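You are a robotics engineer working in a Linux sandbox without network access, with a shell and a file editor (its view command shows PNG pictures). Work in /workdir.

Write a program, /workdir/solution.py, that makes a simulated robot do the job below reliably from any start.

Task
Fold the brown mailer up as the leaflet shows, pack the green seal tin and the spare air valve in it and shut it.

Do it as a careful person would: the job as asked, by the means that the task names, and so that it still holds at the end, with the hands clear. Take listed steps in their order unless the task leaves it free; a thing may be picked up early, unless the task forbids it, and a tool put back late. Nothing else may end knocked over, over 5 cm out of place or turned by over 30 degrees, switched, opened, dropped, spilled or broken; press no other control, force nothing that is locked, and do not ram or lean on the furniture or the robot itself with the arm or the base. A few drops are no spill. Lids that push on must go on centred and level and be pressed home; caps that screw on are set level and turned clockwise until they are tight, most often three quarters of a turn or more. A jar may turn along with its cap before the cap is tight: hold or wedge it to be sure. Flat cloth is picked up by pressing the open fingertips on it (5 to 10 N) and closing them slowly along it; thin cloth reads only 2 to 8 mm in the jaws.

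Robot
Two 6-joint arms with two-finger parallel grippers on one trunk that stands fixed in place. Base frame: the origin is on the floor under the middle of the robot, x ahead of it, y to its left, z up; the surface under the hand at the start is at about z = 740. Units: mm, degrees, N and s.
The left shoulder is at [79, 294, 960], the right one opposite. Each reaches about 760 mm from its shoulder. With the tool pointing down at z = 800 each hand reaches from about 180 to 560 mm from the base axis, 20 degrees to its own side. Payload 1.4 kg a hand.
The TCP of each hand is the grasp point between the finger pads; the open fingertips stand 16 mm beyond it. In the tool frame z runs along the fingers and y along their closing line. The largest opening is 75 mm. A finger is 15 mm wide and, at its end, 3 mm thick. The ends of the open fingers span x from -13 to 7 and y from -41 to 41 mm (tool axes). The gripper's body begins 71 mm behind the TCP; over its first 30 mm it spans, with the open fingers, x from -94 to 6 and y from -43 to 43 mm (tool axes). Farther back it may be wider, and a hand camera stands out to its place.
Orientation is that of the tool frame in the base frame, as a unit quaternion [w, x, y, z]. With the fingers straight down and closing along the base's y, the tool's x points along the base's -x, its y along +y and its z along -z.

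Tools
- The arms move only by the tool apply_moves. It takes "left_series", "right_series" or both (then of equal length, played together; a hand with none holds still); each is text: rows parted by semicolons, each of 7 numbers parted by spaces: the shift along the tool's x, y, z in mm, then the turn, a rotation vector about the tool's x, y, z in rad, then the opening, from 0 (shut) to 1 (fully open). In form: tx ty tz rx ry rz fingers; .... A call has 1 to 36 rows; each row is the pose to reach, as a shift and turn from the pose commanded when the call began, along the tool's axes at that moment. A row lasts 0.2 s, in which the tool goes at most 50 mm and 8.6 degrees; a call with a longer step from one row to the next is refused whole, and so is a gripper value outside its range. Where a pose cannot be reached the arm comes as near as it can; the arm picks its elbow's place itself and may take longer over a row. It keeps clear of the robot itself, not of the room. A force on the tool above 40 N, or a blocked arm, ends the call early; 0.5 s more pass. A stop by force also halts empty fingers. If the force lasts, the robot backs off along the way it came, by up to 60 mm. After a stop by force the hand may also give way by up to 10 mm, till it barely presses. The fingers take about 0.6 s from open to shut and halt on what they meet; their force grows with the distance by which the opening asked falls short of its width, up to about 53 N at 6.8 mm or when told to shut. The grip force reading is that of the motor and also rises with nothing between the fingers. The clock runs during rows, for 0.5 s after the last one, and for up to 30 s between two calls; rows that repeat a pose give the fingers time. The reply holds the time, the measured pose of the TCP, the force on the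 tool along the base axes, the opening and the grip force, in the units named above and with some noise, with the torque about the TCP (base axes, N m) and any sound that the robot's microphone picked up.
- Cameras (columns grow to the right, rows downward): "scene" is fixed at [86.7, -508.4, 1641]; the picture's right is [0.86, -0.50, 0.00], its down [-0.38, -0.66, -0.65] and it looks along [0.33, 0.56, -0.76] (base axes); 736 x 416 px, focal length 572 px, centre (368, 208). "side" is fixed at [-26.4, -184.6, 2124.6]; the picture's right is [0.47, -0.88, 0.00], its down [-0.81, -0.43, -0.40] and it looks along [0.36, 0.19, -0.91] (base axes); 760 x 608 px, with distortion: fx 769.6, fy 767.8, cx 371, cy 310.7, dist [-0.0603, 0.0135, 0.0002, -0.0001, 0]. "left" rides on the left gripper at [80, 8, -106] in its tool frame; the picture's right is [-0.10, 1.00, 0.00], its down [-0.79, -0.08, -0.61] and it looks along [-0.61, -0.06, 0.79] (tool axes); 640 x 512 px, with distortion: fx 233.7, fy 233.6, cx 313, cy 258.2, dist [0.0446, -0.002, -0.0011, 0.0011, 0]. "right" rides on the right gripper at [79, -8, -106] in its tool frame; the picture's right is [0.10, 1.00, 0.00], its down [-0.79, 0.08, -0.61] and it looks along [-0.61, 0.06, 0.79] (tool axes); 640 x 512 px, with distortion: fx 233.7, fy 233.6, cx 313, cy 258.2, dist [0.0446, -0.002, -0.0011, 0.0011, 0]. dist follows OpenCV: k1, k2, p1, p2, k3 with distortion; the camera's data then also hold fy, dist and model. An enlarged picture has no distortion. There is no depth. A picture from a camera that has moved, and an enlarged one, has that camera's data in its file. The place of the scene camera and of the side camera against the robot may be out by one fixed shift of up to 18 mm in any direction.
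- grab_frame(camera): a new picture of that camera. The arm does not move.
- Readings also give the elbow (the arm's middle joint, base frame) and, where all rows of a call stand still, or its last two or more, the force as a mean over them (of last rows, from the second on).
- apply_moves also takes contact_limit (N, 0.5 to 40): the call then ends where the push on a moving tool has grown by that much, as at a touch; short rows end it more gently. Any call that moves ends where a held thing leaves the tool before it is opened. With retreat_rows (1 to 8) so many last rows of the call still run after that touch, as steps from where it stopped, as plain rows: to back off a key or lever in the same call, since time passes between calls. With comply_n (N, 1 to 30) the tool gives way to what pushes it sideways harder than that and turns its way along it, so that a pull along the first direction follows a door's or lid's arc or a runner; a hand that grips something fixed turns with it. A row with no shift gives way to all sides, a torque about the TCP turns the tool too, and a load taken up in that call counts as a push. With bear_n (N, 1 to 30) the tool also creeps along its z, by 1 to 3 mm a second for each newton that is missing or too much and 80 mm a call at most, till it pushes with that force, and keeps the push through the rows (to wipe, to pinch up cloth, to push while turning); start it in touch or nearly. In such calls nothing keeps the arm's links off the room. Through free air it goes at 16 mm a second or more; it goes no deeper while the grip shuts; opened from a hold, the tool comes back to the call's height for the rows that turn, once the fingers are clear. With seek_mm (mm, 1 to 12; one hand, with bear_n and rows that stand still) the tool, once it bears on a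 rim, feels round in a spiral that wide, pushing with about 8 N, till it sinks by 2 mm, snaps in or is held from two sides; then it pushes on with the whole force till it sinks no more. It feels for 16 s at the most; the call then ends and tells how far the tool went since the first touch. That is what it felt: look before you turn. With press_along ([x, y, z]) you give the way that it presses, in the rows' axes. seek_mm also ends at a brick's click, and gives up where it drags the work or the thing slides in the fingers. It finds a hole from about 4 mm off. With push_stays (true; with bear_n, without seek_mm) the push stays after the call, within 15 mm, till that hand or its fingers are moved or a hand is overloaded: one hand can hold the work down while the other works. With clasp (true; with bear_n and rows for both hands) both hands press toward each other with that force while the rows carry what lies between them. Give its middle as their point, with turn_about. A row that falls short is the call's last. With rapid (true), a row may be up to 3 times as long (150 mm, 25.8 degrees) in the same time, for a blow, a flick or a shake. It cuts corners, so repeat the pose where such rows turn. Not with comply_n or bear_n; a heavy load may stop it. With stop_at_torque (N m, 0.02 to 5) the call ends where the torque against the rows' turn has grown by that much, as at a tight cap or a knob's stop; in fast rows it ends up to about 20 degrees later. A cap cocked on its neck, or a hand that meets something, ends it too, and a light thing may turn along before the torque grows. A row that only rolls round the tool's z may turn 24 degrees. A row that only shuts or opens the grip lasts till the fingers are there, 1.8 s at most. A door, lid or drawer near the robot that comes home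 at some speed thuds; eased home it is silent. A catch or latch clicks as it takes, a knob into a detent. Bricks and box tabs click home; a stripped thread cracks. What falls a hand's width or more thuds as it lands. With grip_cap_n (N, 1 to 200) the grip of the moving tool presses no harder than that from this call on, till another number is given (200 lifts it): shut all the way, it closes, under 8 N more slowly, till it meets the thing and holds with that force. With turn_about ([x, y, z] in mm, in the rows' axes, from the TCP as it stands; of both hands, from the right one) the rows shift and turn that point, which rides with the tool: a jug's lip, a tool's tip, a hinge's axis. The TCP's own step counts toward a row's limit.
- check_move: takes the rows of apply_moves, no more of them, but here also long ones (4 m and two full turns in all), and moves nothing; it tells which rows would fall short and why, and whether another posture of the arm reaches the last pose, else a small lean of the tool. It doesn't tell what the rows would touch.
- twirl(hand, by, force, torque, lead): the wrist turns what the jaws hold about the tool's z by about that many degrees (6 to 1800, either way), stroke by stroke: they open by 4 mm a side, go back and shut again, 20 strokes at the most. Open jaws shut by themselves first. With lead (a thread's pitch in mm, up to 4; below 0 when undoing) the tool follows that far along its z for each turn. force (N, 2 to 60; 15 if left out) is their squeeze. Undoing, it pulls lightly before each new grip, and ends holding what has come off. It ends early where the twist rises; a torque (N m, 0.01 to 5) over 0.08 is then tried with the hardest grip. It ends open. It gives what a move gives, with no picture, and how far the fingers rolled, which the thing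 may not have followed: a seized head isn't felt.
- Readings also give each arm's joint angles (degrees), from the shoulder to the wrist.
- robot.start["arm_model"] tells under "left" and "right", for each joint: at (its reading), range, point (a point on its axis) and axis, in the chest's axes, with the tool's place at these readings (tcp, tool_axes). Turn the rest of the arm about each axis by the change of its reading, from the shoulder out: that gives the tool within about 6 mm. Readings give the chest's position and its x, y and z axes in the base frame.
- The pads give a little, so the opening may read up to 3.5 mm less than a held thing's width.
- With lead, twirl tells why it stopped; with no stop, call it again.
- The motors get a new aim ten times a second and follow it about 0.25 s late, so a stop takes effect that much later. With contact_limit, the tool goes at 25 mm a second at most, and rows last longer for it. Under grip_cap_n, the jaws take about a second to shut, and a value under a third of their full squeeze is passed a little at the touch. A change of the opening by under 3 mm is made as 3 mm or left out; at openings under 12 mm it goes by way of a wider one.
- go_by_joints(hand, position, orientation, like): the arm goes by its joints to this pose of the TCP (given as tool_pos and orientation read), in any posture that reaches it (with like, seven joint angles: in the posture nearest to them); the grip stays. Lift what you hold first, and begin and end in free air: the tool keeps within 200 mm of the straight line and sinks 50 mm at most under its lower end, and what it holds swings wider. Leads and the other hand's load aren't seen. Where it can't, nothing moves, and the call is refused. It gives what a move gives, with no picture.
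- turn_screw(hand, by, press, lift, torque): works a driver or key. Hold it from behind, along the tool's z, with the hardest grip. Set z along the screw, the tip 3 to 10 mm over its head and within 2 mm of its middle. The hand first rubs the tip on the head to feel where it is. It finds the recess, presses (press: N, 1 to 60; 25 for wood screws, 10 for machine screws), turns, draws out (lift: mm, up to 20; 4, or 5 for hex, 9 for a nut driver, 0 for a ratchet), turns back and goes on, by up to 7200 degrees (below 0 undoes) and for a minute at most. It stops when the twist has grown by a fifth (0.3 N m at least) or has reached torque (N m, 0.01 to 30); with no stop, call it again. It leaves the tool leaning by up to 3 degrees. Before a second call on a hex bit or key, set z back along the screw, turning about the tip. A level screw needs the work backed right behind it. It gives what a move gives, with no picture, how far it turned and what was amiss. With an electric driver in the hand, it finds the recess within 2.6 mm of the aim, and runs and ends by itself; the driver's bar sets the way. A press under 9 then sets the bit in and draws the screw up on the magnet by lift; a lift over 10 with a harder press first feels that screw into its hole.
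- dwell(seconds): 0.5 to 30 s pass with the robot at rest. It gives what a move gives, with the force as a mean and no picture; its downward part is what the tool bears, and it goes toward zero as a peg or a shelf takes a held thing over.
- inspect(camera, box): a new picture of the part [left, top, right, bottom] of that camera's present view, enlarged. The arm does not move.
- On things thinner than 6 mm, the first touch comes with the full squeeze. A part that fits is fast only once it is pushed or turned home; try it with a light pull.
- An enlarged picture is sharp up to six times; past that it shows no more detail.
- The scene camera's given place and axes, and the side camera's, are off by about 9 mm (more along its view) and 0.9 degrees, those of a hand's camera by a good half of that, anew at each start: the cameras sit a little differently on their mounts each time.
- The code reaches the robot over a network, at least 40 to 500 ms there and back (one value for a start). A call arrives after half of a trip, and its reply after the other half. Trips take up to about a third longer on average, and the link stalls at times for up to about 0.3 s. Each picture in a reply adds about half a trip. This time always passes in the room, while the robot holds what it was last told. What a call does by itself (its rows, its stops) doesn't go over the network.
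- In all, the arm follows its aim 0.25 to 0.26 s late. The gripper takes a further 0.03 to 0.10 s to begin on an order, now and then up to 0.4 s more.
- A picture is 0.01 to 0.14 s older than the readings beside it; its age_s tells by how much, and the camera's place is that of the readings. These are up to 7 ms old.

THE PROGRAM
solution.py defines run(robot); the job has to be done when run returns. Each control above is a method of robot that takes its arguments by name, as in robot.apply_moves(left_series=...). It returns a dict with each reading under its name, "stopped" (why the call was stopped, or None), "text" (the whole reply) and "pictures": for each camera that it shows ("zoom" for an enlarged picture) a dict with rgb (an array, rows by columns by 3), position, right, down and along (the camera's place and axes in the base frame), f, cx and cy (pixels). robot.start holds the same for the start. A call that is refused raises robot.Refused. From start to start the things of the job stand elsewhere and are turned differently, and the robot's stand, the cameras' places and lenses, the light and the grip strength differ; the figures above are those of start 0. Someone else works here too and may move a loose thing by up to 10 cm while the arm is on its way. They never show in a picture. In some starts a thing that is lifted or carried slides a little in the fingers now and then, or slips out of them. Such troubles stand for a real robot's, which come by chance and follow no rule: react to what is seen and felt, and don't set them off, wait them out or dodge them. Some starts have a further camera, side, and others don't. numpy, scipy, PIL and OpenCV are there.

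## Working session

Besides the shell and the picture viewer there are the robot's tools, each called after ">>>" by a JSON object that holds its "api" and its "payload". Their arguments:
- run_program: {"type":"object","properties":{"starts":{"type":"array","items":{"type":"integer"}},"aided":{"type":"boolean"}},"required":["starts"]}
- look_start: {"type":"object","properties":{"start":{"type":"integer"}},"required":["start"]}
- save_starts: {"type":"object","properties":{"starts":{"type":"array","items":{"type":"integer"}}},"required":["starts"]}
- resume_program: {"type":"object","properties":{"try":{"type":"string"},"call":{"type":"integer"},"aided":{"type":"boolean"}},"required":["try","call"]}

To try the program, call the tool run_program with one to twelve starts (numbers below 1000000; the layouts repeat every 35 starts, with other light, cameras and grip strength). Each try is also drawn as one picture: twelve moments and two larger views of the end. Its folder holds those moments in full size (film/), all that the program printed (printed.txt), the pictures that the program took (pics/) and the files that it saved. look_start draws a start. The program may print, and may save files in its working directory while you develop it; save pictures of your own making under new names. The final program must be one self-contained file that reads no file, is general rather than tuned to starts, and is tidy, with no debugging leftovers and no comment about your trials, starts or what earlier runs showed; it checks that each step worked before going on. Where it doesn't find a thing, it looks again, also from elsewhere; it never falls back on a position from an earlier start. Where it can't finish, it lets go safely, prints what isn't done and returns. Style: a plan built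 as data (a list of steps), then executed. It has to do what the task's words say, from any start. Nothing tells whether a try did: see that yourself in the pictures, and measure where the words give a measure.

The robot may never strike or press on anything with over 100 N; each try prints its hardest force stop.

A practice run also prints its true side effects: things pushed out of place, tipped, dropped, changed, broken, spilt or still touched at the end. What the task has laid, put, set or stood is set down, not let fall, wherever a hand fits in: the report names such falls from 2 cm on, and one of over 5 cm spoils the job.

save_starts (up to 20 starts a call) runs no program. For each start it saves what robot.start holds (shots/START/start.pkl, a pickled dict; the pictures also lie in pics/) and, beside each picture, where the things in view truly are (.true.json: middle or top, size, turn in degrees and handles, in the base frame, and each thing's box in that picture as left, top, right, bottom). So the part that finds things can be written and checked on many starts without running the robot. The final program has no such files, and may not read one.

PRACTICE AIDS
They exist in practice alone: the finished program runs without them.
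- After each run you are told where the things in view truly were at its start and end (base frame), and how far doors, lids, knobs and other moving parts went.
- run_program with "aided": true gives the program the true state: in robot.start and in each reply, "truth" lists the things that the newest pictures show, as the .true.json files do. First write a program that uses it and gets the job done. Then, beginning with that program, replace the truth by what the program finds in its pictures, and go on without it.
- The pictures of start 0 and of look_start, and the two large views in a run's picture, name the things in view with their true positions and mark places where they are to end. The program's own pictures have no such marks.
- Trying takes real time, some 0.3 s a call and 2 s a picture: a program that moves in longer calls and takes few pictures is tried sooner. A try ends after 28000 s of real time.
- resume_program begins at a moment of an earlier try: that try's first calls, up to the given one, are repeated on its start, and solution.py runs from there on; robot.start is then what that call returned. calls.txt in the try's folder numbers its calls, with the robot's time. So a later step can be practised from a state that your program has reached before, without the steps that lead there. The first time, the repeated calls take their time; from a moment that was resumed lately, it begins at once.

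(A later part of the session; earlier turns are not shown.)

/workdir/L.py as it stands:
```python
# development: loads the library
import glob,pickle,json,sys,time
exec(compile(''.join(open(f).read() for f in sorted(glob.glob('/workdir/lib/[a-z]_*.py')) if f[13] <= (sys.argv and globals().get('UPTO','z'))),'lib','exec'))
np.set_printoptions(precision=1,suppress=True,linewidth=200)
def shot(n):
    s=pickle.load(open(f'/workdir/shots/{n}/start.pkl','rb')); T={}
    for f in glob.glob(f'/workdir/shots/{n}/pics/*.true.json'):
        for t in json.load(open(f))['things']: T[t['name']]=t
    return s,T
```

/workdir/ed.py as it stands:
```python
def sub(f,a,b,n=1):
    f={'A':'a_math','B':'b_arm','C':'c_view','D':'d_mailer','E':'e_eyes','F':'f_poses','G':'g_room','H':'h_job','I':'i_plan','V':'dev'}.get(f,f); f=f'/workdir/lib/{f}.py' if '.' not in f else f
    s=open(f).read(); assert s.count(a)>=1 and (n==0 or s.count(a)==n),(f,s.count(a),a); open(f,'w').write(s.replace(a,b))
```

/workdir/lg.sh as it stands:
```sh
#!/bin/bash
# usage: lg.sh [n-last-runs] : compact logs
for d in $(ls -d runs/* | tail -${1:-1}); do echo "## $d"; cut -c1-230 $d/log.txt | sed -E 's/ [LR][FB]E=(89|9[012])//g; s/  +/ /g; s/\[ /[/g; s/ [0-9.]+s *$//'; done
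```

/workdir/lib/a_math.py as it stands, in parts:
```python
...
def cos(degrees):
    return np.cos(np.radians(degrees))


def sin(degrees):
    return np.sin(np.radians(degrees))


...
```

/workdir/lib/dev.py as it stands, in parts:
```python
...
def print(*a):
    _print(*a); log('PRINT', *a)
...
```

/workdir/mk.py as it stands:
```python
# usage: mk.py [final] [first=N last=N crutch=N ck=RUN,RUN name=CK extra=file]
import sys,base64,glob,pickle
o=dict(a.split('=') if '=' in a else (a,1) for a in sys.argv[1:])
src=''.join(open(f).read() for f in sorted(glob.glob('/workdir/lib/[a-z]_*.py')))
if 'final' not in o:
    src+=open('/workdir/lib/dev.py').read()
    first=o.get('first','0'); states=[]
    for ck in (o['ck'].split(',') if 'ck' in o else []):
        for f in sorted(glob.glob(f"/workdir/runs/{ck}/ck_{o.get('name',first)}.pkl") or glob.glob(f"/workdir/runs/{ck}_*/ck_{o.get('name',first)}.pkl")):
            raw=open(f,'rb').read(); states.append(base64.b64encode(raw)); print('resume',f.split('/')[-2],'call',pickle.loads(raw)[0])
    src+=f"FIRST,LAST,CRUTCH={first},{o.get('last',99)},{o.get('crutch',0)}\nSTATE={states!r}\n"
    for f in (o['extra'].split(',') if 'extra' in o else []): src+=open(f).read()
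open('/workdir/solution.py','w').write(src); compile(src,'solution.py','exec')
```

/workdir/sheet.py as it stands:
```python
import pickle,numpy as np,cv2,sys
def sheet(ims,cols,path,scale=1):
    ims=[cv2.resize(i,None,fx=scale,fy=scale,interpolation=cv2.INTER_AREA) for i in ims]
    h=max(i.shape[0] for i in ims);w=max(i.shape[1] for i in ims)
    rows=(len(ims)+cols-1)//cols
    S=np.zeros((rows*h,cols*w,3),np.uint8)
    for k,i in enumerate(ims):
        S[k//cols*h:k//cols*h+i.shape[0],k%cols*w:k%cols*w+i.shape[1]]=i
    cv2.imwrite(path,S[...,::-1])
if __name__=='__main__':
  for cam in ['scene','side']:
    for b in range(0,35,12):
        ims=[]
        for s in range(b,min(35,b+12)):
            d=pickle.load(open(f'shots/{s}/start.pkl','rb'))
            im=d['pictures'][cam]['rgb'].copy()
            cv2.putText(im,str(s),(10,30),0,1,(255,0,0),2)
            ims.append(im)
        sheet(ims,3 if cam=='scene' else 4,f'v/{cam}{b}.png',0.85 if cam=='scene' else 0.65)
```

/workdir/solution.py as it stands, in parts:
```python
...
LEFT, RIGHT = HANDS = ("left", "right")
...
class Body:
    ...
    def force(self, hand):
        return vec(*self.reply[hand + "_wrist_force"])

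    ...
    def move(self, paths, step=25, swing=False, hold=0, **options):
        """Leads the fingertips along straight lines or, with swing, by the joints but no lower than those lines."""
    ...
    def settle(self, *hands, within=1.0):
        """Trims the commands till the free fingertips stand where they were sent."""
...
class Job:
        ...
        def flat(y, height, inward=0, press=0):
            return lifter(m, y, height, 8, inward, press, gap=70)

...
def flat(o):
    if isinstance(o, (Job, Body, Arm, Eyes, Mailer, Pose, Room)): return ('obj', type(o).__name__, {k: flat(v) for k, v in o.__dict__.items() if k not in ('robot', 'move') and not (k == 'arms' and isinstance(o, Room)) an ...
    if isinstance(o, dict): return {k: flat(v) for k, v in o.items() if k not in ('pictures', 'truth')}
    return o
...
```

>>> {"api": "resume_program", "payload": {"try": "130_start18", "call": 172, "aided": true}}

```text
start 18: the program ran to its end; ended at 313 s after 37 calls; force stops 0; side effects: parcel back is still touched; picture: runs/131_start18/film.png
truly, at the start (base frame, mm): brown mailer middle [490.0, -124.0, 741.0], turned 119.0 degrees; green seal tin middle [311.0, 140.0, 748.0], turned -163.0 degrees; brown mailer inside top [486.0, -126.0, 743.0], turned 119.0 degrees; spare air valve middle [452.0, -477.0, 749.0], turned -10.0 degrees; brown mailer right inner wall middle [398.0, 43.0, 741.0], turned to -0.0 degrees (shut 90.0, open 0.0); brown mailer right back ear middle [365.0, -64.0, 741.0], turned to 0.0 degrees (shut 90.0, open 0.0); brown mailer right lid wing middle [297.0, -111.0, 741.0], turned to 0.0 degrees (shut 90.0, open 0.0); brown mailer right wall top middle [414.0, 14.0, 741.0], turned to -0.0 degrees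 (shut 90.0, open 0.0); brown mailer right outer wall middle [430.0, -16.0, 741.0], turned to -0.0 degrees (shut 90.0, open 0.0); brown mailer right front ear middle [506.0, 13.0, 741.0], turned to -0.0 degrees (shut 90.0, open 0.0); brown mailer back wall middle [418.0, -164.0, 741.0], turned to -0.0 degrees (shut 90.0, open 0.0); brown mailer lid middle [347.0, -202.0, 741.0], turned to -0.0 degrees (shut 90.0, open 0.0); brown mailer tuck flap middle [280.0, -239.0, 741.0], turned to -0.0 degrees (shut 90.0, open 0.0); brown mailer front wall middle [561.0, -85.0, 741.0], turned to 0.0 degrees (shut 90.0, open 0.0); brown mailer left lid wing middle [397.0, -294.0, 741.0], turned to 0.0 degrees (shut 90.0, open 0.0); brown mailer left back ear middle [473.0, -262.0, 741.0], turned to 0.0 degrees (shut 90.0, open 0.0)
truly, at the end (base frame, mm): brown mailer middle [406.0, -45.0, 742.0], turned -172.0 degrees; green seal tin middle [381.0, 287.0, 748.0], turned -116.0 degrees; brown mailer inside top [406.0, -49.0, 743.0], turned -172.0 degrees; spare air valve middle [385.0, -527.0, 749.0], turned 2.0 degrees; brown mailer back wall middle [418.0, -126.0, 741.0], turned to -0.0 degrees (shut 90.0, open 0.0); brown mailer lid middle [430.0, -206.0, 741.0], turned to 0.0 degrees (shut 90.0, open 0.0); brown mailer front wall middle [394.0, 36.0, 742.0], turned to 0.0 degrees (shut 90.0, open 0.0); brown mailer right back ear middle [306.0, -141.0, 742.0], turned to 0.1 degrees (shut 90.0, open 0.0); brown mailer right lid wing middle [326.0, -221.0, 742.0], turned to 0.1 degrees (shut 90.0, open 0.0); brown mailer right front ear middle [283.0, 18.0, 742.0], turned to 0.0 degrees (shut 90.0, open 0.0); brown mailer left back ear middle [529.0, -108.0, 742.0], turned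 to 0.1 degrees (shut 90.0, open 0.0); brown mailer tuck flap middle [441.0, -282.0, 742.0], turned to 0.0 degrees (shut 90.0, open 0.0); brown mailer left lid wing middle [533.0, -191.0, 742.0], turned to 0.1 degrees (shut 90.0, open 0.0); brown mailer right outer wall middle [283.0, -63.0, 742.0], turned to 0.0 degrees (shut 90.0, open 0.0); brown mailer left front ear middle [505.0, 51.0, 742.0], turned to 0.1 degrees (shut 90.0, open 0.0); brown mailer right wall top middle [250.0, -68.0, 742.0], turned to 0.0 degrees (shut 90.0, open 0.0)
truly, parts that move: brown mailer right inner wall turns from 90 (shut) to 0 (open) degrees: -0 at the start, -0 to -0 on the way, 0 at the end; brown mailer right back ear turns from 90 (shut) to 0 (open) degrees: 0 at the start, 0 to 0.1 on the way, 0.1 at the end; brown mailer right lid wing turns from 90 (shut) to 0 (open) degrees: 0 at the start, 0 to 0.1 on the way, 0.1 at the end; brown mailer right wall top turns from 90 (shut) to 0 (open) degrees: -0 at the start, -0 to -0 on the way, 0 at the end; brown mailer right outer wall turns from 90 (shut) to 0 (open) degrees: -0 at the start, -0 to -0 on the way, 0 at the end; brown mailer right front ear turns from 90 (shut) to 0 (open) degrees: -0 at the start, -0 to -0 on the way, 0 at the end; brown mailer back wall turns from 90 (shut) to 0 (open) degrees: -0 at the start, -0 to -0 on the way, -0 at the end; brown mailer lid turns from 90 (shut) to 0 (open) degrees: -0 at the start, -0 to -0 on the way, 0 at the end
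DONE 312s
```

>>> {"api": "resume_program", "payload": {"try": "130_start19", "call": 173, "aided": true}}

```text
start 19: the program ran to its end; ended at 249 s after 37 calls; force stops 0; side effects: parcel back is still touched; picture: runs/132_start19/film.png
truly, at the start (base frame, mm): brown mailer middle [422.0, -174.0, 741.0], turned -24.0 degrees; green seal tin middle [275.0, 237.0, 748.0], turned -75.0 degrees; brown mailer inside top [423.0, -170.0, 743.0], turned -24.0 degrees; spare air valve middle [301.0, -398.0, 749.0], turned 10.0 degrees; brown mailer left inner wall middle [248.0, -96.0, 741.0], turned to -0.0 degrees (shut 90.0, open 0.0); brown mailer left back ear middle [352.0, -55.0, 741.0], turned to 0.0 degrees (shut 90.0, open 0.0); brown mailer left wall top middle [278.0, -110.0, 741.0], turned to -0.0 degrees (shut 90.0, open 0.0); brown mailer left outer wall middle [309.0, -124.0, 741.0], turned to -0.0 degrees (shut 90.0, open 0.0); brown mailer left lid wing middle [393.0, 17.0, 741.0], turned to 0.0 degrees (shut 90.0, open 0.0); brown mailer left front ear middle [286.0, -202.0, 741.0], turned to -0.0 degrees (shut 90.0, open 0.0); brown mailer back wall middle [455.0, -99.0, 741.0], turned to -0.0 degrees (shut 90.0, open 0.0); brown mailer lid middle [488.0, -26.0, 741.0], turned to -0.0 degrees (shut 90.0, open 0.0); brown mailer front wall middle [389.0, -249.0, 741.0], turned to 0.0 degrees (shut 90.0, open 0.0); brown mailer tuck flap middle [519.0, 45.0, 741.0], turned to -0.0 degrees (shut 90.0, open 0.0); brown mailer right front ear middle [492.0, -293.0, 741.0], turned to -0.0 degrees (shut 90.0, open 0.0); brown mailer right lid wing middle [583.0, -68.0, 741.0], turned to 0.0 degrees (shut 90.0, open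 0.0)
truly, at the end (base frame, mm): brown mailer middle [393.0, -38.0, 742.0], turned -176.0 degrees; green seal tin middle [379.0, 304.0, 748.0], turned -14.0 degrees; brown mailer inside top [393.0, -42.0, 743.0], turned -176.0 degrees; spare air valve middle [407.0, -519.0, 749.0], turned 3.0 degrees; brown mailer back wall middle [399.0, -120.0, 741.0], turned to -0.0 degrees (shut 90.0, open 0.0); brown mailer lid middle [405.0, -200.0, 741.0], turned to 0.0 degrees (shut 90.0, open 0.0); brown mailer front wall middle [387.0, 43.0, 742.0], turned to 0.0 degrees (shut 90.0, open 0.0); brown mailer right back ear middle [287.0, -127.0, 742.0], turned to 0.1 degrees (shut 90.0, open 0.0); brown mailer right lid wing middle [301.0, -208.0, 742.0], turned to 0.1 degrees (shut 90.0, open 0.0); brown mailer right front ear middle [275.0, 34.0, 742.0], turned to 0.0 degrees (shut 90.0, open 0.0); brown mailer left back ear middle [511.0, -110.0, 742.0], turned to 0.1 degrees (shut 90.0, open 0.0); brown mailer tuck flap middle [411.0, -277.0, 742.0], turned to 0.0 degrees (shut 90.0, open 0.0); brown mailer left lid wing middle [509.0, -192.0, 742.0], turned to 0.1 degrees (shut 90.0, open 0.0); brown mailer right outer wall middle [269.0, -47.0, 742.0], turned to 0.0 degrees (shut 90.0, open 0.0); brown mailer left front ear middle [499.0, 50.0, 742.0], turned to 0.0 degrees (shut 90.0, open 0.0); brown mailer right wall top middle [235.0, -50.0, 742.0], turned to -0.0 degrees (shut 90.0, open 0.0)
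truly, parts that move: brown mailer left inner wall turns from 90 (shut) to 0 (open) degrees: -0 at the start, -0 to -0 on the way, -0 at the end; brown mailer left back ear turns from 90 (shut) to 0 (open) degrees: 0 at the start, 0 to 0.1 on the way, 0.1 at the end; brown mailer left wall top turns from 90 (shut) to 0 (open) degrees: -0 at the start, -0 to -0 on the way, 0 at the end; brown mailer left outer wall turns from 90 (shut) to 0 (open) degrees: -0 at the start, -0 to 0.1 on the way, 0 at the end; brown mailer left lid wing turns from 90 (shut) to 0 (open) degrees: 0 at the start, 0 to 0.1 on the way, 0.1 at the end; brown mailer left front ear turns from 90 (shut) to 0 (open) degrees: -0 at the start, -0 to -0 on the way, 0 at the end; brown mailer back wall turns from 90 (shut) to 0 (open) degrees: -0 at the start, -0 to -0 on the way, -0 at the end; brown mailer lid turns from 90 (shut) to 0 (open) degrees: -0 at the start, -0 to -0 on the way, 0 at the end
DONE 249s
```

>>> {"api": "resume_program", "payload": {"try": "130_start16", "call": 135, "aided": true}}

```text
start 16: the program ran to its end; ended at 206 s after 37 calls; force stops 0; side effects: parcel back is still touched; picture: runs/133_start16/film.png
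truly, at the start (base frame, mm): brown mailer middle [403.0, -91.0, 741.0], turned -87.0 degrees; green seal tin middle [362.0, 218.0, 748.0], turned -40.0 degrees; brown mailer inside top [407.0, -91.0, 743.0], turned -87.0 degrees; spare air valve middle [377.0, -400.0, 749.0], turned -174.0 degrees; brown mailer right front ear middle [329.0, -208.0, 741.0], turned to -0.0 degrees (shut 90.0, open 0.0); brown mailer right inner wall middle [414.0, -281.0, 741.0], turned to -0.0 degrees (shut 90.0, open 0.0); brown mailer right wall top middle [412.0, -249.0, 741.0], turned to -0.0 degrees (shut 90.0, open 0.0); brown mailer right outer wall middle [410.0, -215.0, 741.0], turned to -0.0 degrees (shut 90.0, open 0.0); brown mailer left front ear middle [316.0, 17.0, 741.0], turned to -0.0 degrees (shut 90.0, open 0.0); brown mailer right back ear middle [490.0, -199.0, 741.0], turned to 0.0 degrees (shut 90.0, open 0.0); brown mailer left wall top middle [394.0, 67.0, 741.0], turned to -0.0 degrees (shut 90.0, open 0.0); brown mailer left inner wall middle [392.0, 100.0, 741.0], turned to -0.0 degrees (shut 90.0, open 0.0); brown mailer left outer wall middle [396.0, 33.0, 741.0], turned to -0.0 degrees (shut 90.0, open 0.0); brown mailer front wall middle [321.0, -96.0, 741.0], turned to 0.0 degrees (shut 90.0, open 0.0); brown mailer left back ear middle [477.0, 26.0, 741.0], turned to 0.0 degrees (shut 90.0, open 0.0); brown mailer back wall middle [485.0, -86.0, 741.0], turned to -0.0 degrees (shut 90.0, open 0.0)
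truly, at the end (base frame, mm): brown mailer middle [391.0, -51.0, 749.0], turned -175.0 degrees; green seal tin middle [397.0, 281.0, 748.0], turned -40.0 degrees; brown mailer inside top [391.0, -55.0, 750.0], turned -175.0 degrees; spare air valve middle [373.0, -500.0, 749.0], turned 177.0 degrees; brown mailer back wall middle [398.0, -133.0, 742.0], turned to 8.6 degrees (shut 90.0, open 0.0); brown mailer front wall middle [383.0, 29.0, 762.0], turned to 1.1 degrees (shut 90.0, open 0.0); brown mailer lid middle [406.0, -212.0, 742.0], turned to 0.5 degrees (shut 90.0, open 0.0); brown mailer right front ear middle [271.0, 17.0, 762.0], turned to 0.1 degrees (shut 90.0, open 0.0); brown mailer right back ear middle [286.0, -141.0, 742.0], turned to 0.1 degrees (shut 90.0, open 0.0); brown mailer right lid wing middle [302.0, -222.0, 742.0], turned to 0.1 degrees (shut 90.0, open 0.0); brown mailer left back ear middle [510.0, -120.0, 742.0], turned to 0.1 degrees (shut 90.0, open 0.0); brown mailer tuck flap middle [413.0, -289.0, 742.0], turned to 0.0 degrees (shut 90.0, open 0.0); brown mailer left lid wing middle [510.0, -203.0, 742.0], turned to 0.1 degrees (shut 90.0, open 0.0); brown mailer right outer wall middle [267.0, -63.0, 750.0], turned to 0.6 degrees (shut 90.0, open 0.0); brown mailer left front ear middle [495.0, 38.0, 762.0], turned to 0.0 degrees (shut 90.0, open 0.0); brown mailer right wall top middle [233.0, -66.0, 750.0], turned to -0.0 degrees (shut 90.0, open 0.0)
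truly, parts that move: brown mailer right front ear turns from 90 (shut) to 0 (open) degrees: -0 at the start, -0 to 0.1 on the way, 0.1 at the end; brown mailer right inner wall turns from 90 (shut) to 0 (open) degrees: -0 at the start, -0 to -0 on the way, -0 at the end; brown mailer right wall top turns from 90 (shut) to 0 (open) degrees: -0 at the start, -0 to -0 on the way, -0 at the end; brown mailer right outer wall turns from 90 (shut) to 0 (open) degrees: -0 at the start, -0 to 0.6 on the way, 0.6 at the end; brown mailer left front ear turns from 90 (shut) to 0 (open) degrees: -0 at the start, -0 to -0 on the way, 0 at the end; brown mailer right back ear turns from 90 (shut) to 0 (open) degrees: 0 at the start, 0 to 0.1 on the way, 0.1 at the end; brown mailer left wall top turns from 90 (shut) to 0 (open) degrees: -0 at the start, -0 to -0 on the way, 0 at the end; brown mailer left inner wall turns from 90 (shut) to 0 (open) degrees: -0 at the start, -0 to -0 on the way, 0 at the end
DONE 205s
```

```bash
cd /workdir && ./lg.sh 3
```

```text
## runs/131_start18
 172 274 == 4 raise the back wall
 174 274 loc raise_back:1988 [405 -45 -171] err [1 -1 0] back=-0(-0) mis 0.00 
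 179 284 loc raise_back:1992 [405 -45 -171] err [0 -1 0] back=0(-1) mis 0.01 
 179 284 cal [0.8 -0.2 1. -1.8 -1.5 0.6 0.1 0. 0.7 0.9 -0.3 -0.2] trim [-0. -0.2 -1.2 0.9 -0.8 0.2] gauge [1.5 -1.6 -0.4]
 181 286 1498 l[25 -121 30] lag[1 2 5] F[1 -1 2] g70 front=0 back=0 d [0 -1] 0 
 183 288 1499.0 l[24 -119 14] lag[0 4 4] F[1 -1 2] g70 front=0 back=0 d [0 -1] 0 
 185 290 1499.1 l[25 -118 1] lag[0 5 3] F[0 -1 2] g70 front=0 back=0 d [0 -1] 0 
 187 292 1501.0 l[20 -100 3] lag[-4 12 4] F[5 -5 2] g70 front=0 back=-0 d [0 -1] 0 
 189 294 1501.1 l[12 -70 5] lag[-13 41 7] F[-2 1 1] g70 front=0 back=-0 d [0 -1] 0 
 191 296 1501.2 l[11 -63 21] lag[-13 48 14] F[-6 6 -3] g70 front=0 back=-0 d [0 -1] 0 
 193 298 1502.0 l[12 -66 39] lag[-13 44 15] F[-6 5 -2] g70 front=0 back=-0 d [0 -1] 0 
 195 300 1502.1 l[13 -67 60] lag[-12 39 16] F[-6 5 -2] g70 front=0 back=-0 d [0 -1] 0 
 197 302 1502.2 l[15 -68 78] lag[-10 32 15] F[-6 4 -2] g70 front=0 back=-0 d [0 -1] 0 
 199 304 1502.3 l[17 -66 94] lag[-7 25 13] F[-5 3 -2] g70 front=0 back=-0 d [0 -1] 0 
 201 306 1502.4 l[20 -63 107] lag[-5 17 9] F[-6 4 -1] g70 front=0 back=-0 d [0 -1] 0 
 203 308 1503.0 l[18 -78 85] lag[-7 16 11] F[6 -4 0] g70 front=0 back=-0 d [0 -1] 0 
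 205 310 1503.1 l[19 -92 55] lag[-6 13 9] F[4 -4 0] g70 front=0 back=-0 d [0 -1] 0 
 207 312 1503.2 l[26 -124 42] lag[2 1 3] F[-1 2 1] g70 front=0 back=-0 d [0 -1] 0 
 209 312 loc raise_back:1995 [405 -45 -171] err [1 -1 0] back=-0(-1) mis 0.01 
 209 312 PRINT DONE
## runs/132_start19
 173 222 == 4 raise the back wall
 175 222 loc raise_back:1988 [392 -40 -175] err [5 2 0] back=-0(-0) mis 0.00 
 180 230 loc raise_back:1992 [393 -39 -175] err [3 1 0] back=-0(-1) mis 0.01 
 180 230 cal [-1.6 -0.1 -0.1 -2.7 -0.2 -0.8 0. -0. 0.8 1.3 0.5 0.2] trim [0. -0.8 -0.3 0.8 -0.5 0.9] gauge [-3.2 -14.3 -1.9]
 182 232 1498 l[24 -126 30] lag[2 -1 5] F[0 0 3] g70 front=0 back=-0 d [3 1] 0 
 184 233 1499.0 l[22 -123 15] lag[1 1 5] F[0 0 3] g70 front=0 back=-0 d [3 1] 0 
 186 234 1499.1 l[22 -124 3] lag[1 1 5] F[0 -1 4] g70 front=0 back=-0 d [3 1] 0 
 188 236 1501.0 l[20 -105 5] lag[-2 8 4] F[1 -1 2] g70 front=0 back=-0 d [3 1] 0 
 190 237 1501.1 l[12 -72 6] lag[-10 42 5] F[6 -3 2] g70 front=0 back=-0 d [3 1] 0 
 192 238 1501.2 l[12 -70 21] lag[-10 44 12] F[-5 6 -3] g70 front=0 back=-0 d [3 1] 0 
 194 239 1502.0 l[14 -73 40] lag[-10 39 14] F[-5 4 -1] g70 front=0 back=-0 d [2 1] -0 
 196 241 1502.1 l[15 -74 59] lag[-9 33 14] F[-6 5 -2] g70 front=0 back=-0 d [2 1] -0 
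 198 242 1502.2 l[17 -74 78] lag[-6 27 13] F[-6 3 -2] g70 front=0 back=-0 d [2 1] -0 
 200 244 1502.3 l[20 -73 94] lag[-3 20 11] F[-5 3 -2] g70 front=0 back=-0 d [2 1] -0 
 202 245 1502.4 l[21 -68 107] lag[-2 14 7] F[-6 4 -1] g70 front=0 back=-0 d [2 1] -0 
 204 246 1503.0 l[21 -85 84] lag[-3 11 9] F[7 -3 1] g70 front=0 back=-0 d [2 1] -0 
 206 248 1503.1 l[22 -99 57] lag[-1 8 9] F[5 -3 1] g70 front=0 back=-0 d [2 1] -0 
 208 249 1503.2 l[26 -129 46] lag[3 -2 5] F[2 0 2] g70 front=0 back=-0 d [2 1] -0 
 210 249 loc raise_back:1995 [393 -39 -176] err [3 1 0] back=-0(-1) mis 0.01 
 210 249 PRINT DONE
## runs/133_start16
 135 178 == 4 raise the back wall
 137 178 loc raise_back:1988 [390 -53 -174] err [-1 -1 -1] back=-0(-0) mis 0.00 
 142 186 loc raise_back:1992 [390 -51 -175] err [-2 -1 0] back=0(-1) mis 0.01 
 142 186 cal [1.4 0.1 0.2 0.8 -0.2 -2.3 0. -0.1 0.8 0.8 0.1 0.6] trim [0. -0.2 -0.2 0.2 -0.1 0.3] gauge [3.3 4.1 1.3]
 144 188 1498 l[28 -125 26] lag[1 -2 1] F[1 1 3] g70 front=0 back=-0 d [-2 -1] 0 
 146 189 1499.0 l[27 -123 11] lag[0 0 1] F[1 0 3] g70 front=0 back=-0 d [-2 -1] 0 
 148 190 1499.1 l[28 -124 -1] lag[1 -1 1] F[1 0 9] g70 front=0 back=-0 d [-2 -1] 0 
 150 192 1501.0 l[29 -119 -1] lag[3 -7 2] F[3 -8 5] g70 front=0 back=-0 d [-2 -1] 0 
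 152 193 1501.1 l[28 -108 0] lag[1 4 4] F[7 -15 7] g70 front=0 back=-0 d [-2 -1] 0 
 154 194 1501.2 l[27 -108 10] lag[0 4 5] F[-5 -2 -4] g70 front=0 back=3 d [-2 -1] 0 
 156 196 1502.0 l[27 -107 26] lag[0 4 4] F[-5 -1 -2] g70 front=3 back=7 d [-2 -1] 0 
 158 197 1502.1 l[27 -103 43] lag[1 3 2] F[-6 -2 -2] g70 front=6 back=12 d [-2 -1] 0 
 160 199 1502.2 l[27 -98 61] lag[1 2 1] F[-5 -1 0] g70 front=7 back=19 d [-2 -1] 0 
 162 200 1502.3 l[28 -92 76] lag[1 0 -3] F[0 -5 -2] g70 front=7 back=24 d [-2 -1] 0 
 164 202 1502.4 l[28 -83 92] lag[1 -2 -3] F[-6 -2 1] g70 front=7 back=31 d [-2 -1] 0 
 166 203 1503.0 l[28 -94 73] lag[1 2 2] F[5 -7 1] g70 front=6 back=24 d [-2 -1] 0 
 168 204 1503.1 l[28 -105 47] lag[1 1 3] F[4 -5 2] g70 front=3 back=15 d [-2 -1] 0 
 170 205 1503.2 l[30 -127 38] lag[3 -1 1] F[0 1 2] g70 front=1 back=9 d [-2 -1] 0 
 172 205 loc raise_back:1995 [390 -51 -175] err [-1 0 0] back=9(+0) mis 0.02 
 172 205 PRINT DONE
```

```bash
cd /workdir && cat > /tmp/e.py <<'E'
from ed import sub
sub('H','''        self.move({LEFT: flat(-124, 25)}, step=15)
        self.move({LEFT: [flat(-124, 10), flat(-124, -2, press=2)]}, step=6)
''','''        self.move({LEFT: [flat(-124, 25), flat(-124, 10)]}, step=10)
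        self.body.settle(LEFT)
        free = self.body.force(LEFT)[2]
        for height in (-2, -4, -6, -8, -10):
            self.move({LEFT: flat(-124, height, press=2)}, step=6)
            if self.body.force(LEFT)[2] > free + 4:
                break
''')
E
PYTHONPATH=. python3 /tmp/e.py
cat > x/e.py <<'E'
T=('raise_back','scoop_front_edge'); TH=(LEFT,); TNM=('front','back'); CAM='scene'; SPLIT=True
E
python3 mk.py first=4 last=5 ck=130_start8 extra=x/t.py,x/e.py; grep -n "lifter_on_arc(m, 45, 105" solution.py; cat sh.py
```

```text
resume 130_start8 call 192
927:    return {LEFT: [lifter(m, -130, 5, 45), lifter_on_arc(m, 20, 150, 65, lean=10), lifter_on_arc(m, 12, 182, 18, gap=70), lifter_on_arc(m, 36, pitch=37, gap=70), lifter(m, -180, 150, 10), lifter_on_arc(m, 45, 105, 55, lean=15), lifter_on_arc(m, 133, 66, 12, lean=15)],
1476:        self.move({LEFT: [lifter_on_arc(m, 45, 105, 55, along=2, lean=15), lifter_on_arc(m, 65, 88, 52, along=2, lean=15)]}, step=12)
# usage: sh.py run cols scale name1 name2 ...
import sys,cv2,glob
from sheet import sheet
run,cols,scale=sys.argv[1],int(sys.argv[2]),float(sys.argv[3]); ims=[]
run=glob.glob(f'runs/{run}*')[0]
for n in sys.argv[4:]:
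    f=sorted(glob.glob(f'{run}/pics/{n}*.png')+glob.glob(f'{run}/{n}*.png'))[0]; im=cv2.imread(f)[...,::-1].copy(); cv2.putText(im,n,(8,28),0,.9,(255,0,0),2); ims.append(im)
sheet(ims,cols,'v/s.png',scale)
```

>>> {"api": "resume_program", "payload": {"try": "130_start8", "call": 192, "aided": true}}

```text
start 8: the program ran to its end; ended at 407 s after 157 calls; force stops 3, the hardest at 49 N; side effects: none; picture: runs/134_start8/film.png
truly, at the start (base frame, mm): brown mailer middle [367.0, -88.0, 741.0], turned -74.0 degrees; green seal tin middle [231.0, 227.0, 748.0], turned -59.0 degrees; brown mailer inside top [371.0, -87.0, 743.0], turned -74.0 degrees; spare air valve middle [278.0, -334.0, 749.0], turned -161.0 degrees; brown mailer left front ear middle [259.0, -1.0, 741.0], turned to -0.0 degrees (shut 90.0, open 0.0); brown mailer left wall top middle [324.0, 64.0, 741.0], turned to -0.0 degrees (shut 90.0, open 0.0); brown mailer left outer wall middle [333.0, 31.0, 741.0], turned to -0.0 degrees (shut 90.0, open 0.0); brown mailer left inner wall middle [315.0, 96.0, 741.0], turned to -0.0 degrees (shut 90.0, open 0.0); brown mailer left back ear middle [414.0, 42.0, 741.0], turned to 0.0 degrees (shut 90.0, open 0.0); brown mailer front wall middle [288.0, -110.0, 741.0], turned to 0.0 degrees (shut 90.0, open 0.0); brown mailer right front ear middle [320.0, -218.0, 741.0], turned to -0.0 degrees (shut 90.0, open 0.0); brown mailer right wall top middle [409.0, -240.0, 741.0], turned to -0.0 degrees (shut 90.0, open 0.0); brown mailer right outer wall middle [400.0, -207.0, 741.0], turned to -0.0 degrees (shut 90.0, open 0.0); brown mailer right inner wall middle [418.0, -272.0, 741.0], turned to -0.0 degrees (shut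 90.0, open 0.0); brown mailer back wall middle [446.0, -66.0, 741.0], turned to -0.0 degrees (shut 90.0, open 0.0); brown mailer left lid wing middle [495.0, 56.0, 741.0], turned to 0.0 degrees (shut 90.0, open 0.0)
truly, at the end (base frame, mm): brown mailer middle [330.0, -130.0, 752.0], turned -144.0 degrees; green seal tin middle [352.0, 305.0, 748.0], turned 19.0 degrees; brown mailer inside top [332.0, -134.0, 752.0], turned -144.0 degrees; spare air valve middle [413.0, -554.0, 749.0], turned -179.0 degrees; brown mailer lid middle [426.0, -260.0, 742.0], turned to 0.2 degrees (shut 90.0, open 0.0); brown mailer back wall middle [378.0, -196.0, 742.0], turned to 11.0 degrees (shut 90.0, open 0.0); brown mailer front wall middle [284.0, -68.0, 776.0], turned to 17.2 degrees (shut 90.0, open 0.0); brown mailer right lid wing middle [342.0, -322.0, 742.0], turned to 0.1 degrees (shut 90.0, open 0.0); brown mailer right front ear middle [194.0, -136.0, 775.0], turned to -0.0 degrees (shut 90.0, open 0.0); brown mailer tuck flap middle [471.0, -322.0, 742.0], turned to 1.1 degrees (shut 90.0, open 0.0); brown mailer right back ear middle [286.0, -261.0, 742.0], turned to 1.2 degrees (shut 90.0, open 0.0); brown mailer left lid wing middle [510.0, -199.0, 742.0], turned to -0.0 degrees (shut 90.0, open 0.0); brown mailer left back ear middle [468.0, -128.0, 742.0], turned to 0.0 degrees (shut 90.0, open 0.0); brown mailer left front ear middle [375.0, -2.0, 775.0], turned to -0.2 degrees (shut 90.0, open 0.0); brown mailer right outer wall middle [230.0, -204.0, 752.0], turned to 1.2 degrees (shut 90.0, open 0.0); brown mailer right wall top middle [203.0, -224.0, 753.0], turned to 0.6 degrees (shut 90.0, open 0.0)
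truly, parts that move: brown mailer left front ear turns from 90 (shut) to 0 (open) degrees: -0 at the start, -0.2 to -0 on the way, -0.2 at the end; brown mailer left wall top turns from 90 (shut) to 0 (open) degrees: -0 at the start, -0 to 0.1 on the way, 0.1 at the end; brown mailer left outer wall turns from 90 (shut) to 0 (open) degrees: -0 at the start, -0 to 1.4 on the way, 1.2 at the end; brown mailer left inner wall turns from 90 (shut) to 0 (open) degrees: -0 at the start, -0 to -0 on the way, 0 at the end; brown mailer left back ear turns from 90 (shut) to 0 (open) degrees: 0 at the start, -0.2 to 0.1 on the way, 0 at the end; brown mailer front wall turns from 90 (shut) to 0 (open) degrees: 0 at the start, 0 to 38.6 on the way, 17.2 at the end; brown mailer right front ear turns from 90 (shut) to 0 (open) degrees: -0 at the start, -0 to -0 on the way, -0 at the end; brown mailer right wall top turns from 90 (shut) to 0 (open) degrees: -0 at the start, -2.3 to 0.6 on the way, 0.6 at the end
raise the back wall: stopped in row 2 (left hand): the force on the tool passed its limit at 45 N (the readings are from after the stop); the commanded pose is now the measured one
raise the back wall: stopped in row 2 (left hand): the force on the tool passed its limit at 49 N (the readings are from after the stop) (hand on the robot's body); the commanded pose is now the measured one
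raise the back wall: stopped in row 2 (left hand): the force on the tool passed its limit at 42 N (the readings are from after the stop) (hand on the robot's body); the commanded pose is now the measured one
NOT DONE 4 raise the back wall
```

```bash
cd /workdir && ./lg.sh 1 | head -40; ls runs/134*/pics | head -60
```

```text
## runs/134_start8
 192 259 == 4 raise the back wall
 194 259 loc raise_back:1459 [369 -39 -171] err [1 -1 0] back=-0(-0) mis 0.00 
 196 264 1460 l[25 -118 63] lag[1 0 3] F[5 -5 0] g0 front=0 back=-0 d [1 -1] -0 
 198 266 1461.0 l[25 -119 63] lag[1 -1 3] F[5 -4 0] g0 front=0 back=-0 d [1 -1] -0 
 200 268 1461.1 l[25 -119 63] lag[1 -1 3] F[4 -5 1] g0 front=0 back=-0 d [1 -1] -0 
 202 269 1462 l[25 -119 63] lag[1 -1 3] F[3 -4 0] g0 front=0 back=-0 d [1 -1] -0 
 204 269 loc raise_back:1464 [369 -39 -171] err [1 -1 0] back=-0(-1) mis 0.01 
 215 285 loc raise_back:1464 [369 -39 -171] err [1 0 0] back=0(-1) mis 0.01 
 226 301 loc raise_back:1464 [369 -39 -171] err [1 0 0] back=9(+0) mis 0.01 
 228 303 1517 l[26 -137 34] lag[2 2 4] F[-3 3 -1] g0 front=1 back=9 d [1 0] -0 
 230 304 1518.0 l[28 -131 13] lag[4 -1 0] F[0 1 3] g0 front=1 back=9 d [1 0] -0 
 232 306 1518.1 l[23 -119 7] lag[-2 2 3] F[1 -1 2] g0 front=1 back=9 d [1 0] -0 
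 234 307 1519.0 l[21 -98 11] lag[-3 6 7] F[2 -3 3] g0 front=1 back=9 d [1 0] -0 
 236 308 1519.1 l[27 -99 29] lag[3 1 3] F[0 -1 3] g0 front=1 back=12 d [1 0] -0 
 238 310 1519.2 l[29 -89 56] lag[5 1 0] F[-1 -3 4] g0 front=2 back=21 d [1 0] -0 
 240 313 1519.3 l[23 -60 85] lag[-1 3 4] F[2 -2 -7] g0 front=4 back=34 d [1 0] -0 
 242 313 loc scoop_front_edge:1521 [369 -39 -171] err [1 0 0] back=34(+2) front=4 mis 0.01 
 244 315 1476.0 l[28 -29 68] lag[4 -6 -5] F[2 -12 -5] g0 front=20 back=35 d [1 0] -0 
 246 316 1476.1 l[32 -14 51] lag[7 -28 -27] F[7 -33 9] g0 front=33 back=37 d [1 2] -1 
 247 317 STOP raise_back:1477 stopped in row 2 (left hand): the force on the tool passed its limit at 45 N (the readings are from after the 
 247 317 PRINT raise the back wall: stopped in row 2 (left hand): the force on the tool passed its limit at 45 N (the readings are from after the stop); the commanded pose is now the measured one
 256 330 1458 l[-156 -247 153] lag[4 2 3] F[3 1 -2] g75 front=17 back=11 d [51 84] 27 
 259 330 loc raise_back:1459 [330 -129 -144] err [2 3 0] back=11(+4) front=17 mis 0.06 
 261 336 1460 l[24 -121 108] lag[3 -1 5] F[-1 -8 -1] g0 front=17 back=11 d [4 1] 0 
 263 337 1461.0 l[24 -121 108] lag[2 -1 5] F[0 -7 0] g0 front=17 back=11 d [4 1] 0 
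 265 338 1461.1 l[24 -121 108] lag[2 -1 5] F[-1 -6 0] g0 front=17 back=11 d [4 1] 0 
 267 340 1462 l[24 -121 108] lag[2 -1 5] F[0 -5 0] g0 front=17 back=11 d [4 1] 0 
 269 340 loc raise_back:1464 [330 -129 -144] err [1 -1 1] back=11(+5) front=17 mis 0.03 
 271 343 1517 l[29 -138 31] lag[3 0 1] F[-1 -2 4] g0 front=17 back=11 d [0 -2] -1 
 272 344 SHORT scoop_front_edge:1518 left hand out of reach, approached as far as the arm can: row 1 (row 1: the arm would meet the robot's body; short by 4.0 mm and 2.0 degrees)
 273 344 1518.0 l[28 -137 27] lag[2 -10 15] F[0 0 4] g0 front=17 back=11 d [0 -2] -1 
 274 345 SHORT scoop_front_edge:1518 left hand out of reach, approached as far as the arm can: row 1 (row 1: the arm would meet the robot's body; short by 8.0 mm and 0.0 degrees)
 275 345 1518.1 l[29 -136 28] lag[3 -16 24] F[0 0 4] g0 front=17 back=11 d [0 -2] -1 
 276 346 SHORT scoop_front_edge:1519 left hand out of reach, approached as far as the arm can: row 1 (row 1: the arm would meet the robot's body; short by 5.0 mm and 1.0 degrees)
 277 346 1519.0 l[29 -136 28] lag[3 -34 23] F[-1 0 3] g0 front=17 back=11 d [0 -2] -1 
 279 347 1519.1 l[25 -132 45] lag[-1 -34 19] F[0 3 -3] g0 front=17 back=11 d [0 -2] -1 
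 281 349 1519.2 l[28 -113 74] lag[2 -26 18] F[0 0 5] g0 front=17 back=11 d [0 -2] -1 
 283 351 1519.3 l[28 -72 102] lag[3 -11 21] F[1 -1 -6] g0 front=17 back=11 d [0 -2] -1 
 285 351 loc scoop_front_edge:1521 [330 -129 -144] err [0 -3 2] back=11(+6) front=17 mis 0.02 
222_right.json
222_right.png
223_left.json
223_left.png
224_right.json
224_right.png
227_scene.json
227_scene.png
229_scene.json
229_scene.png
231_scene.json
231_scene.png
233_scene.json
233_scene.png
234_left.json
234_left.png
235_right.json
235_right.png
246_left.json
246_left.png
247_right.json
247_right.png
258_left.json
258_left.png
259_right.json
259_right.png
261_scene.json
261_scene.png
263_scene.json
263_scene.png
265_scene.json
265_scene.png
267_scene.json
267_scene.png
269_scene.json
269_scene.png
271_scene.json
271_scene.png
273_scene.json
273_scene.png
274_left.json
274_left.png
275_right.json
275_right.png
277_scene.json
277_scene.png
279_scene.json
279_scene.png
289_scene.json
289_scene.png
291_left.json
291_left.png
292_right.json
292_right.png
294_scene.json
294_scene.png
296_scene.json
296_scene.png
298_scene.json
298_scene.png
```

```bash
cd /workdir && ls runs/134*/pics/*.png | head -42 | xargs -n1 basename | tr '\n' ' '; python3 sh.py 134 2 1.0 233_scene 234_left 235_right 227_scene
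```

```text
222_right.png 223_left.png 224_right.png 227_scene.png 229_scene.png 231_scene.png 233_scene.png 234_left.png 235_right.png 246_left.png 247_right.png 258_left.png 259_right.png 261_scene.png 263_scene.png 265_scene.png 267_scene.png 269_scene.png 271_scene.png 273_scene.png 274_left.png 275_right.png 277_scene.png 279_scene.png 289_scene.png 291_left.png 292_right.png 294_scene.png 296_scene.png 298_scene.png 300_scene.png 301_left.png 302_right.png 304_scene.png 306_scene.png 308_scene.png 310_scene.png 312_scene.png 314_scene.png 316_scene.png 317_left.png 318_right.png 
```

View /workdir/v/s.png

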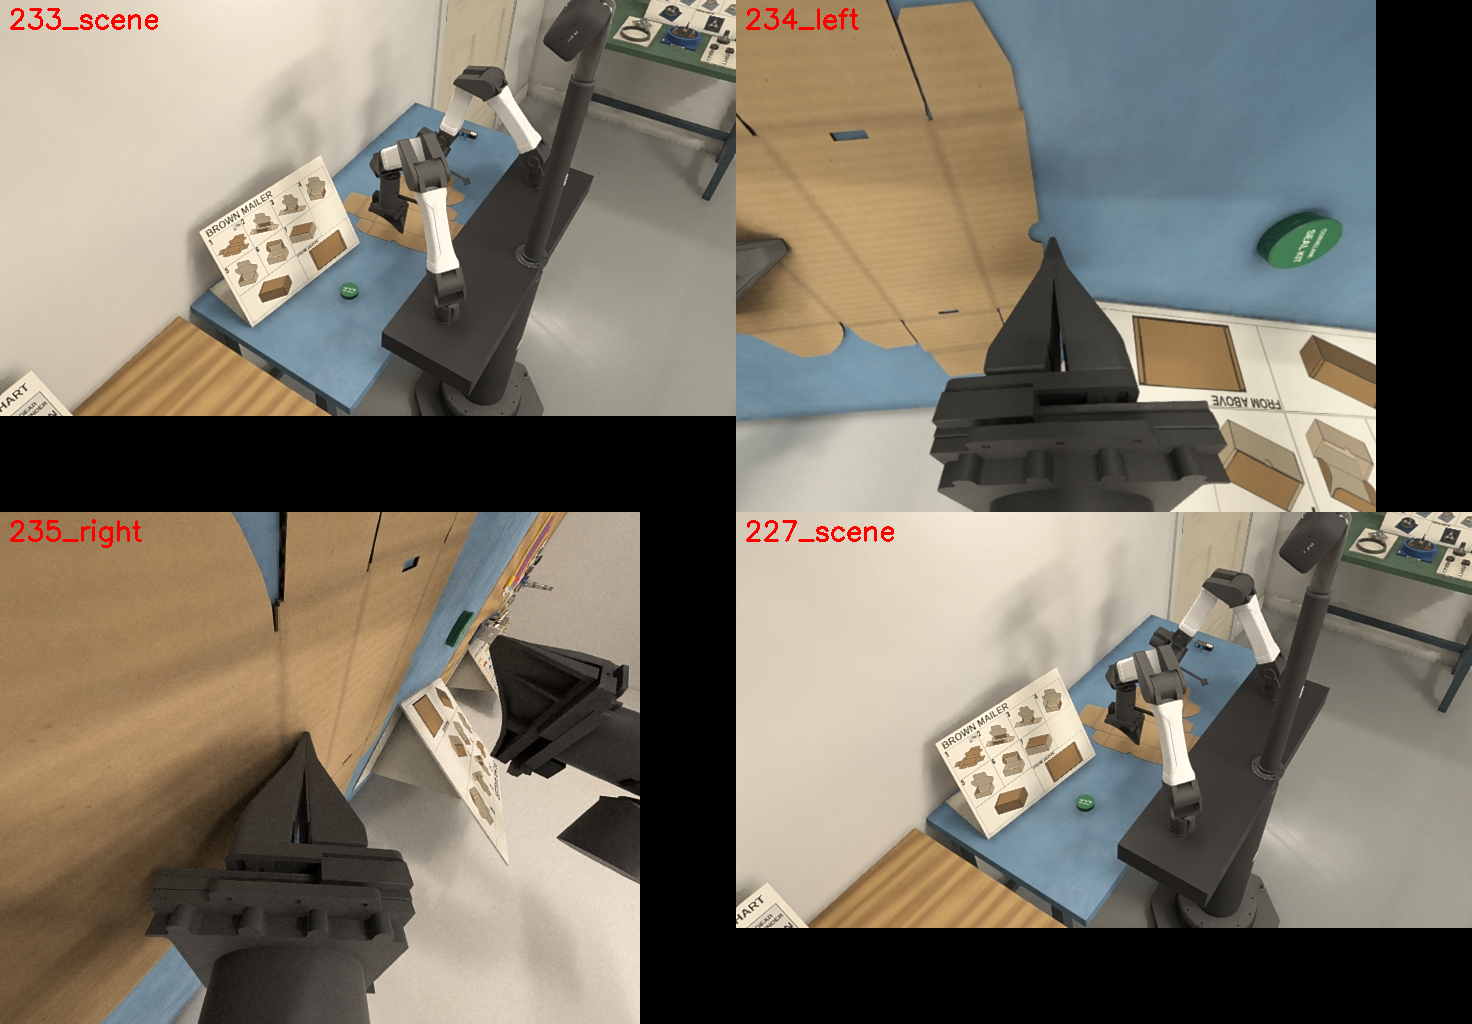

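```bash
cd /workdir && python3 sh.py 134 2 1.0 274_left 275_right 277_scene 279_scene
```

```text
(no output)
```

View /workdir/v/s.png

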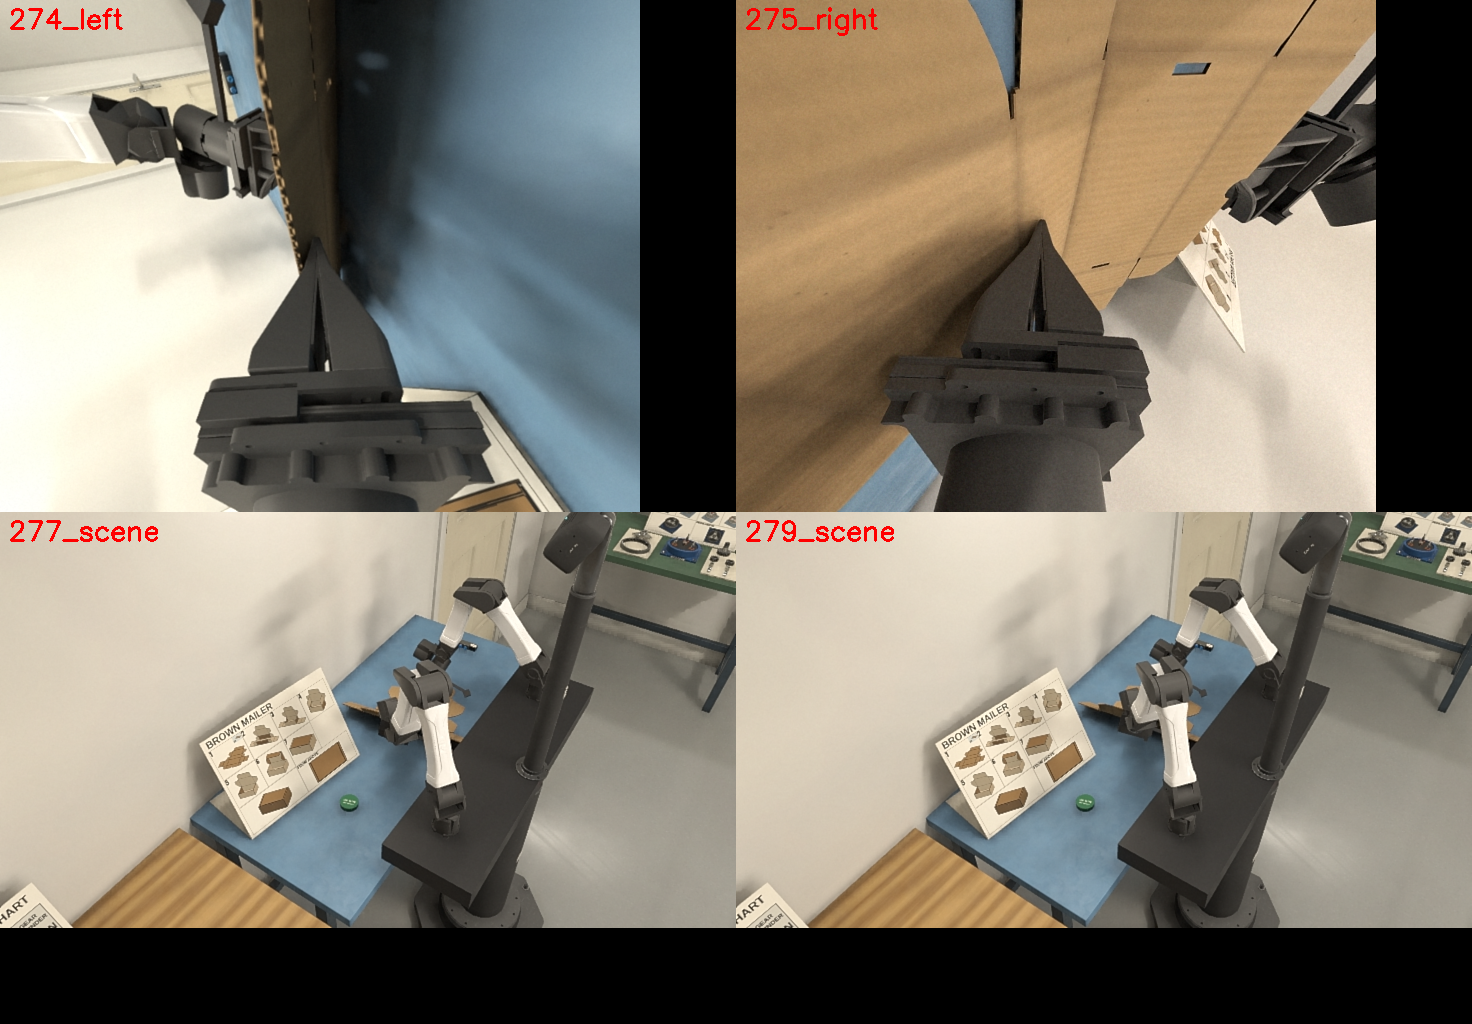

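```bash
cd /workdir && for d in runs/1[0-3]*; do grep -H -m1 "loc scoop_front" $d/log.txt 2>/dev/null | sed -E 's/\/log.txt.*\[ *([0-9]+) +(-?[0-9]+) +(-?[0-9]+)\] err.*/ \1 \2 \3/' ; done | python3 -c "
import sys,math
for l in sys.stdin:
    n,x,y,a=l.split(); a=math.radians(int(a)); print(n[5:],x,y,round(math.degrees(a)),round(min(int(x)+221*math.cos(a)-yy*math.sin(a) for yy in (-46,51,120))),end=' | ')
"; echo; cat t4.py; python3 t4.py
```

```text
102_start0 402 -43 -177 179 | 102_start1 432 -49 -179 210 | 102_start3 413 -37 -169 187 | 102_start5 424 -42 -179 202 | 102_start6 418 -39 -177 195 | 103_start5 424 -42 -179 202 | 111_start0 407 -46 -174 182 | 111_start1 416 -42 -177 193 | 111_start3 424 -30 -174 199 | 111_start5 428 -43 -178 206 | 111_start6 425 -41 -178 203 | 116_start10 437 -34 -175 213 | 116_start11 410 -39 -172 185 | 116_start13 417 -55 -179 195 | 116_start14 409 -40 -178 187 | 116_start2 402 -49 -177 179 | 116_start4 408 -42 -176 184 | 116_start7 403 -39 -175 179 | 116_start9 411 -45 -175 187 | 120_start10 425 -34 180 204 | 120_start11 401 -50 180 180 | 120_start12 420 -38 -177 197 | 120_start13 392 -45 -177 169 | 120_start14 374 -38 -172 149 | 120_start15 401 -40 -171 176 | 120_start16 390 -48 -173 165 | 120_start2 408 -47 -177 185 | 120_start7 400 -37 -174 175 | 120_start8 399 -38 -166 173 | 124_start12 420 -38 -177 197 | 125_start12 420 -38 -177 197 | 126_start12 420 -38 -177 197 | 127_start10 425 -34 180 204 | 130_start11 389 -41 -173 164 | 130_start12 404 -41 -173 179 | 130_start13 414 -50 -179 192 | 130_start14 393 -50 -170 167 | 130_start16 391 -51 -175 167 | 130_start17 403 -49 -173 178 | 130_start2 405 -45 179 182 | 130_start20 405 -63 -179 183 | 130_start8 369 -39 -171 144 | 134_start8 369 -39 -171 144 | 
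from L import *
arms={h:Arm(h) for h in HANDS}
for e,x,y,f in ((150,435,130,-9),(156,500,126,5),(189,474,172,-3),(166,489,229,15),(181,473,226,9),(192,538,102,-1),(246,602,177,14),(249,590,249,0),(297,620,130,0),(345,684,220,3)):
    R=Room(arms,e,vec(x,y,TABLE),f); t0=time.time(); out=[]
    for n in STATIONS:
        p=R.station(n); out.append(f'{p.round().astype(int)}{R.spare(n,p).min():.0f}')
    print((e,x,y,f),*out,f'{time.time()-t0:.1f}')
(150, 435, 130, -9) [382 -36 191]39 [ 393 -261  -89]34 [370 -11 -77]36 [369  39 -79]37 [ 437  -24 -111]40 0.7
(156, 500, 126, 5) [406 -46 184]40 [ 410 -226  -89]39 [409  -7 -89]40 [377  26 -81]39 [ 437  -19 -110]40 0.7
(189, 474, 172, -3) [397 -43 187]40 [ 405 -203  -88]40 [403  -7 -87]40 [376  28 -80]39 [ 437  -17 -109]40 0.7
(166, 489, 229, 15) [410 -45 183]50 [ 415 -130  -89]44 [414  -7 -90]40 [368  40 -78]36 [ 437  -17 -109]40 0.5
(181, 473, 226, 9) [410 -46 183]40 [ 413 -147  -88]40 [411  -6 -86]40 [368  61 -77]36 [ 437  -17 -109]40 0.8
(192, 538, 102, -1) [410 -45 183]47 [ 411 -230  -88]39 [415  -5 -90]57 [407  -3 -86]40 [ 437  -19 -110]40 0.5
(246, 602, 177, 14) [410 -45 183]63 [ 415 -130  -89]46 [415  -5 -90]57 [415  -5 -89]43 [ 437  -17 -109]40 0.3
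(249, 590, 249, 0) [410 -45 183]63 [ 415 -130  -89]56 [415  -5 -90]57 [415  -5 -89]55 [ 437  -17 -109]40 0.3
(297, 620, 130, 0) [410 -45 183]63 [ 415 -130  -89]46 [415  -5 -90]57 [415  -5 -89]55 [ 437  -17 -109]40 0.3
(345, 684, 220, 3) [430 -45 183]40 [ 425 -130  -89]40 [425  -5 -90]40 [425  -5 -89]40 [ 437  -17 -109]40 0.4
```

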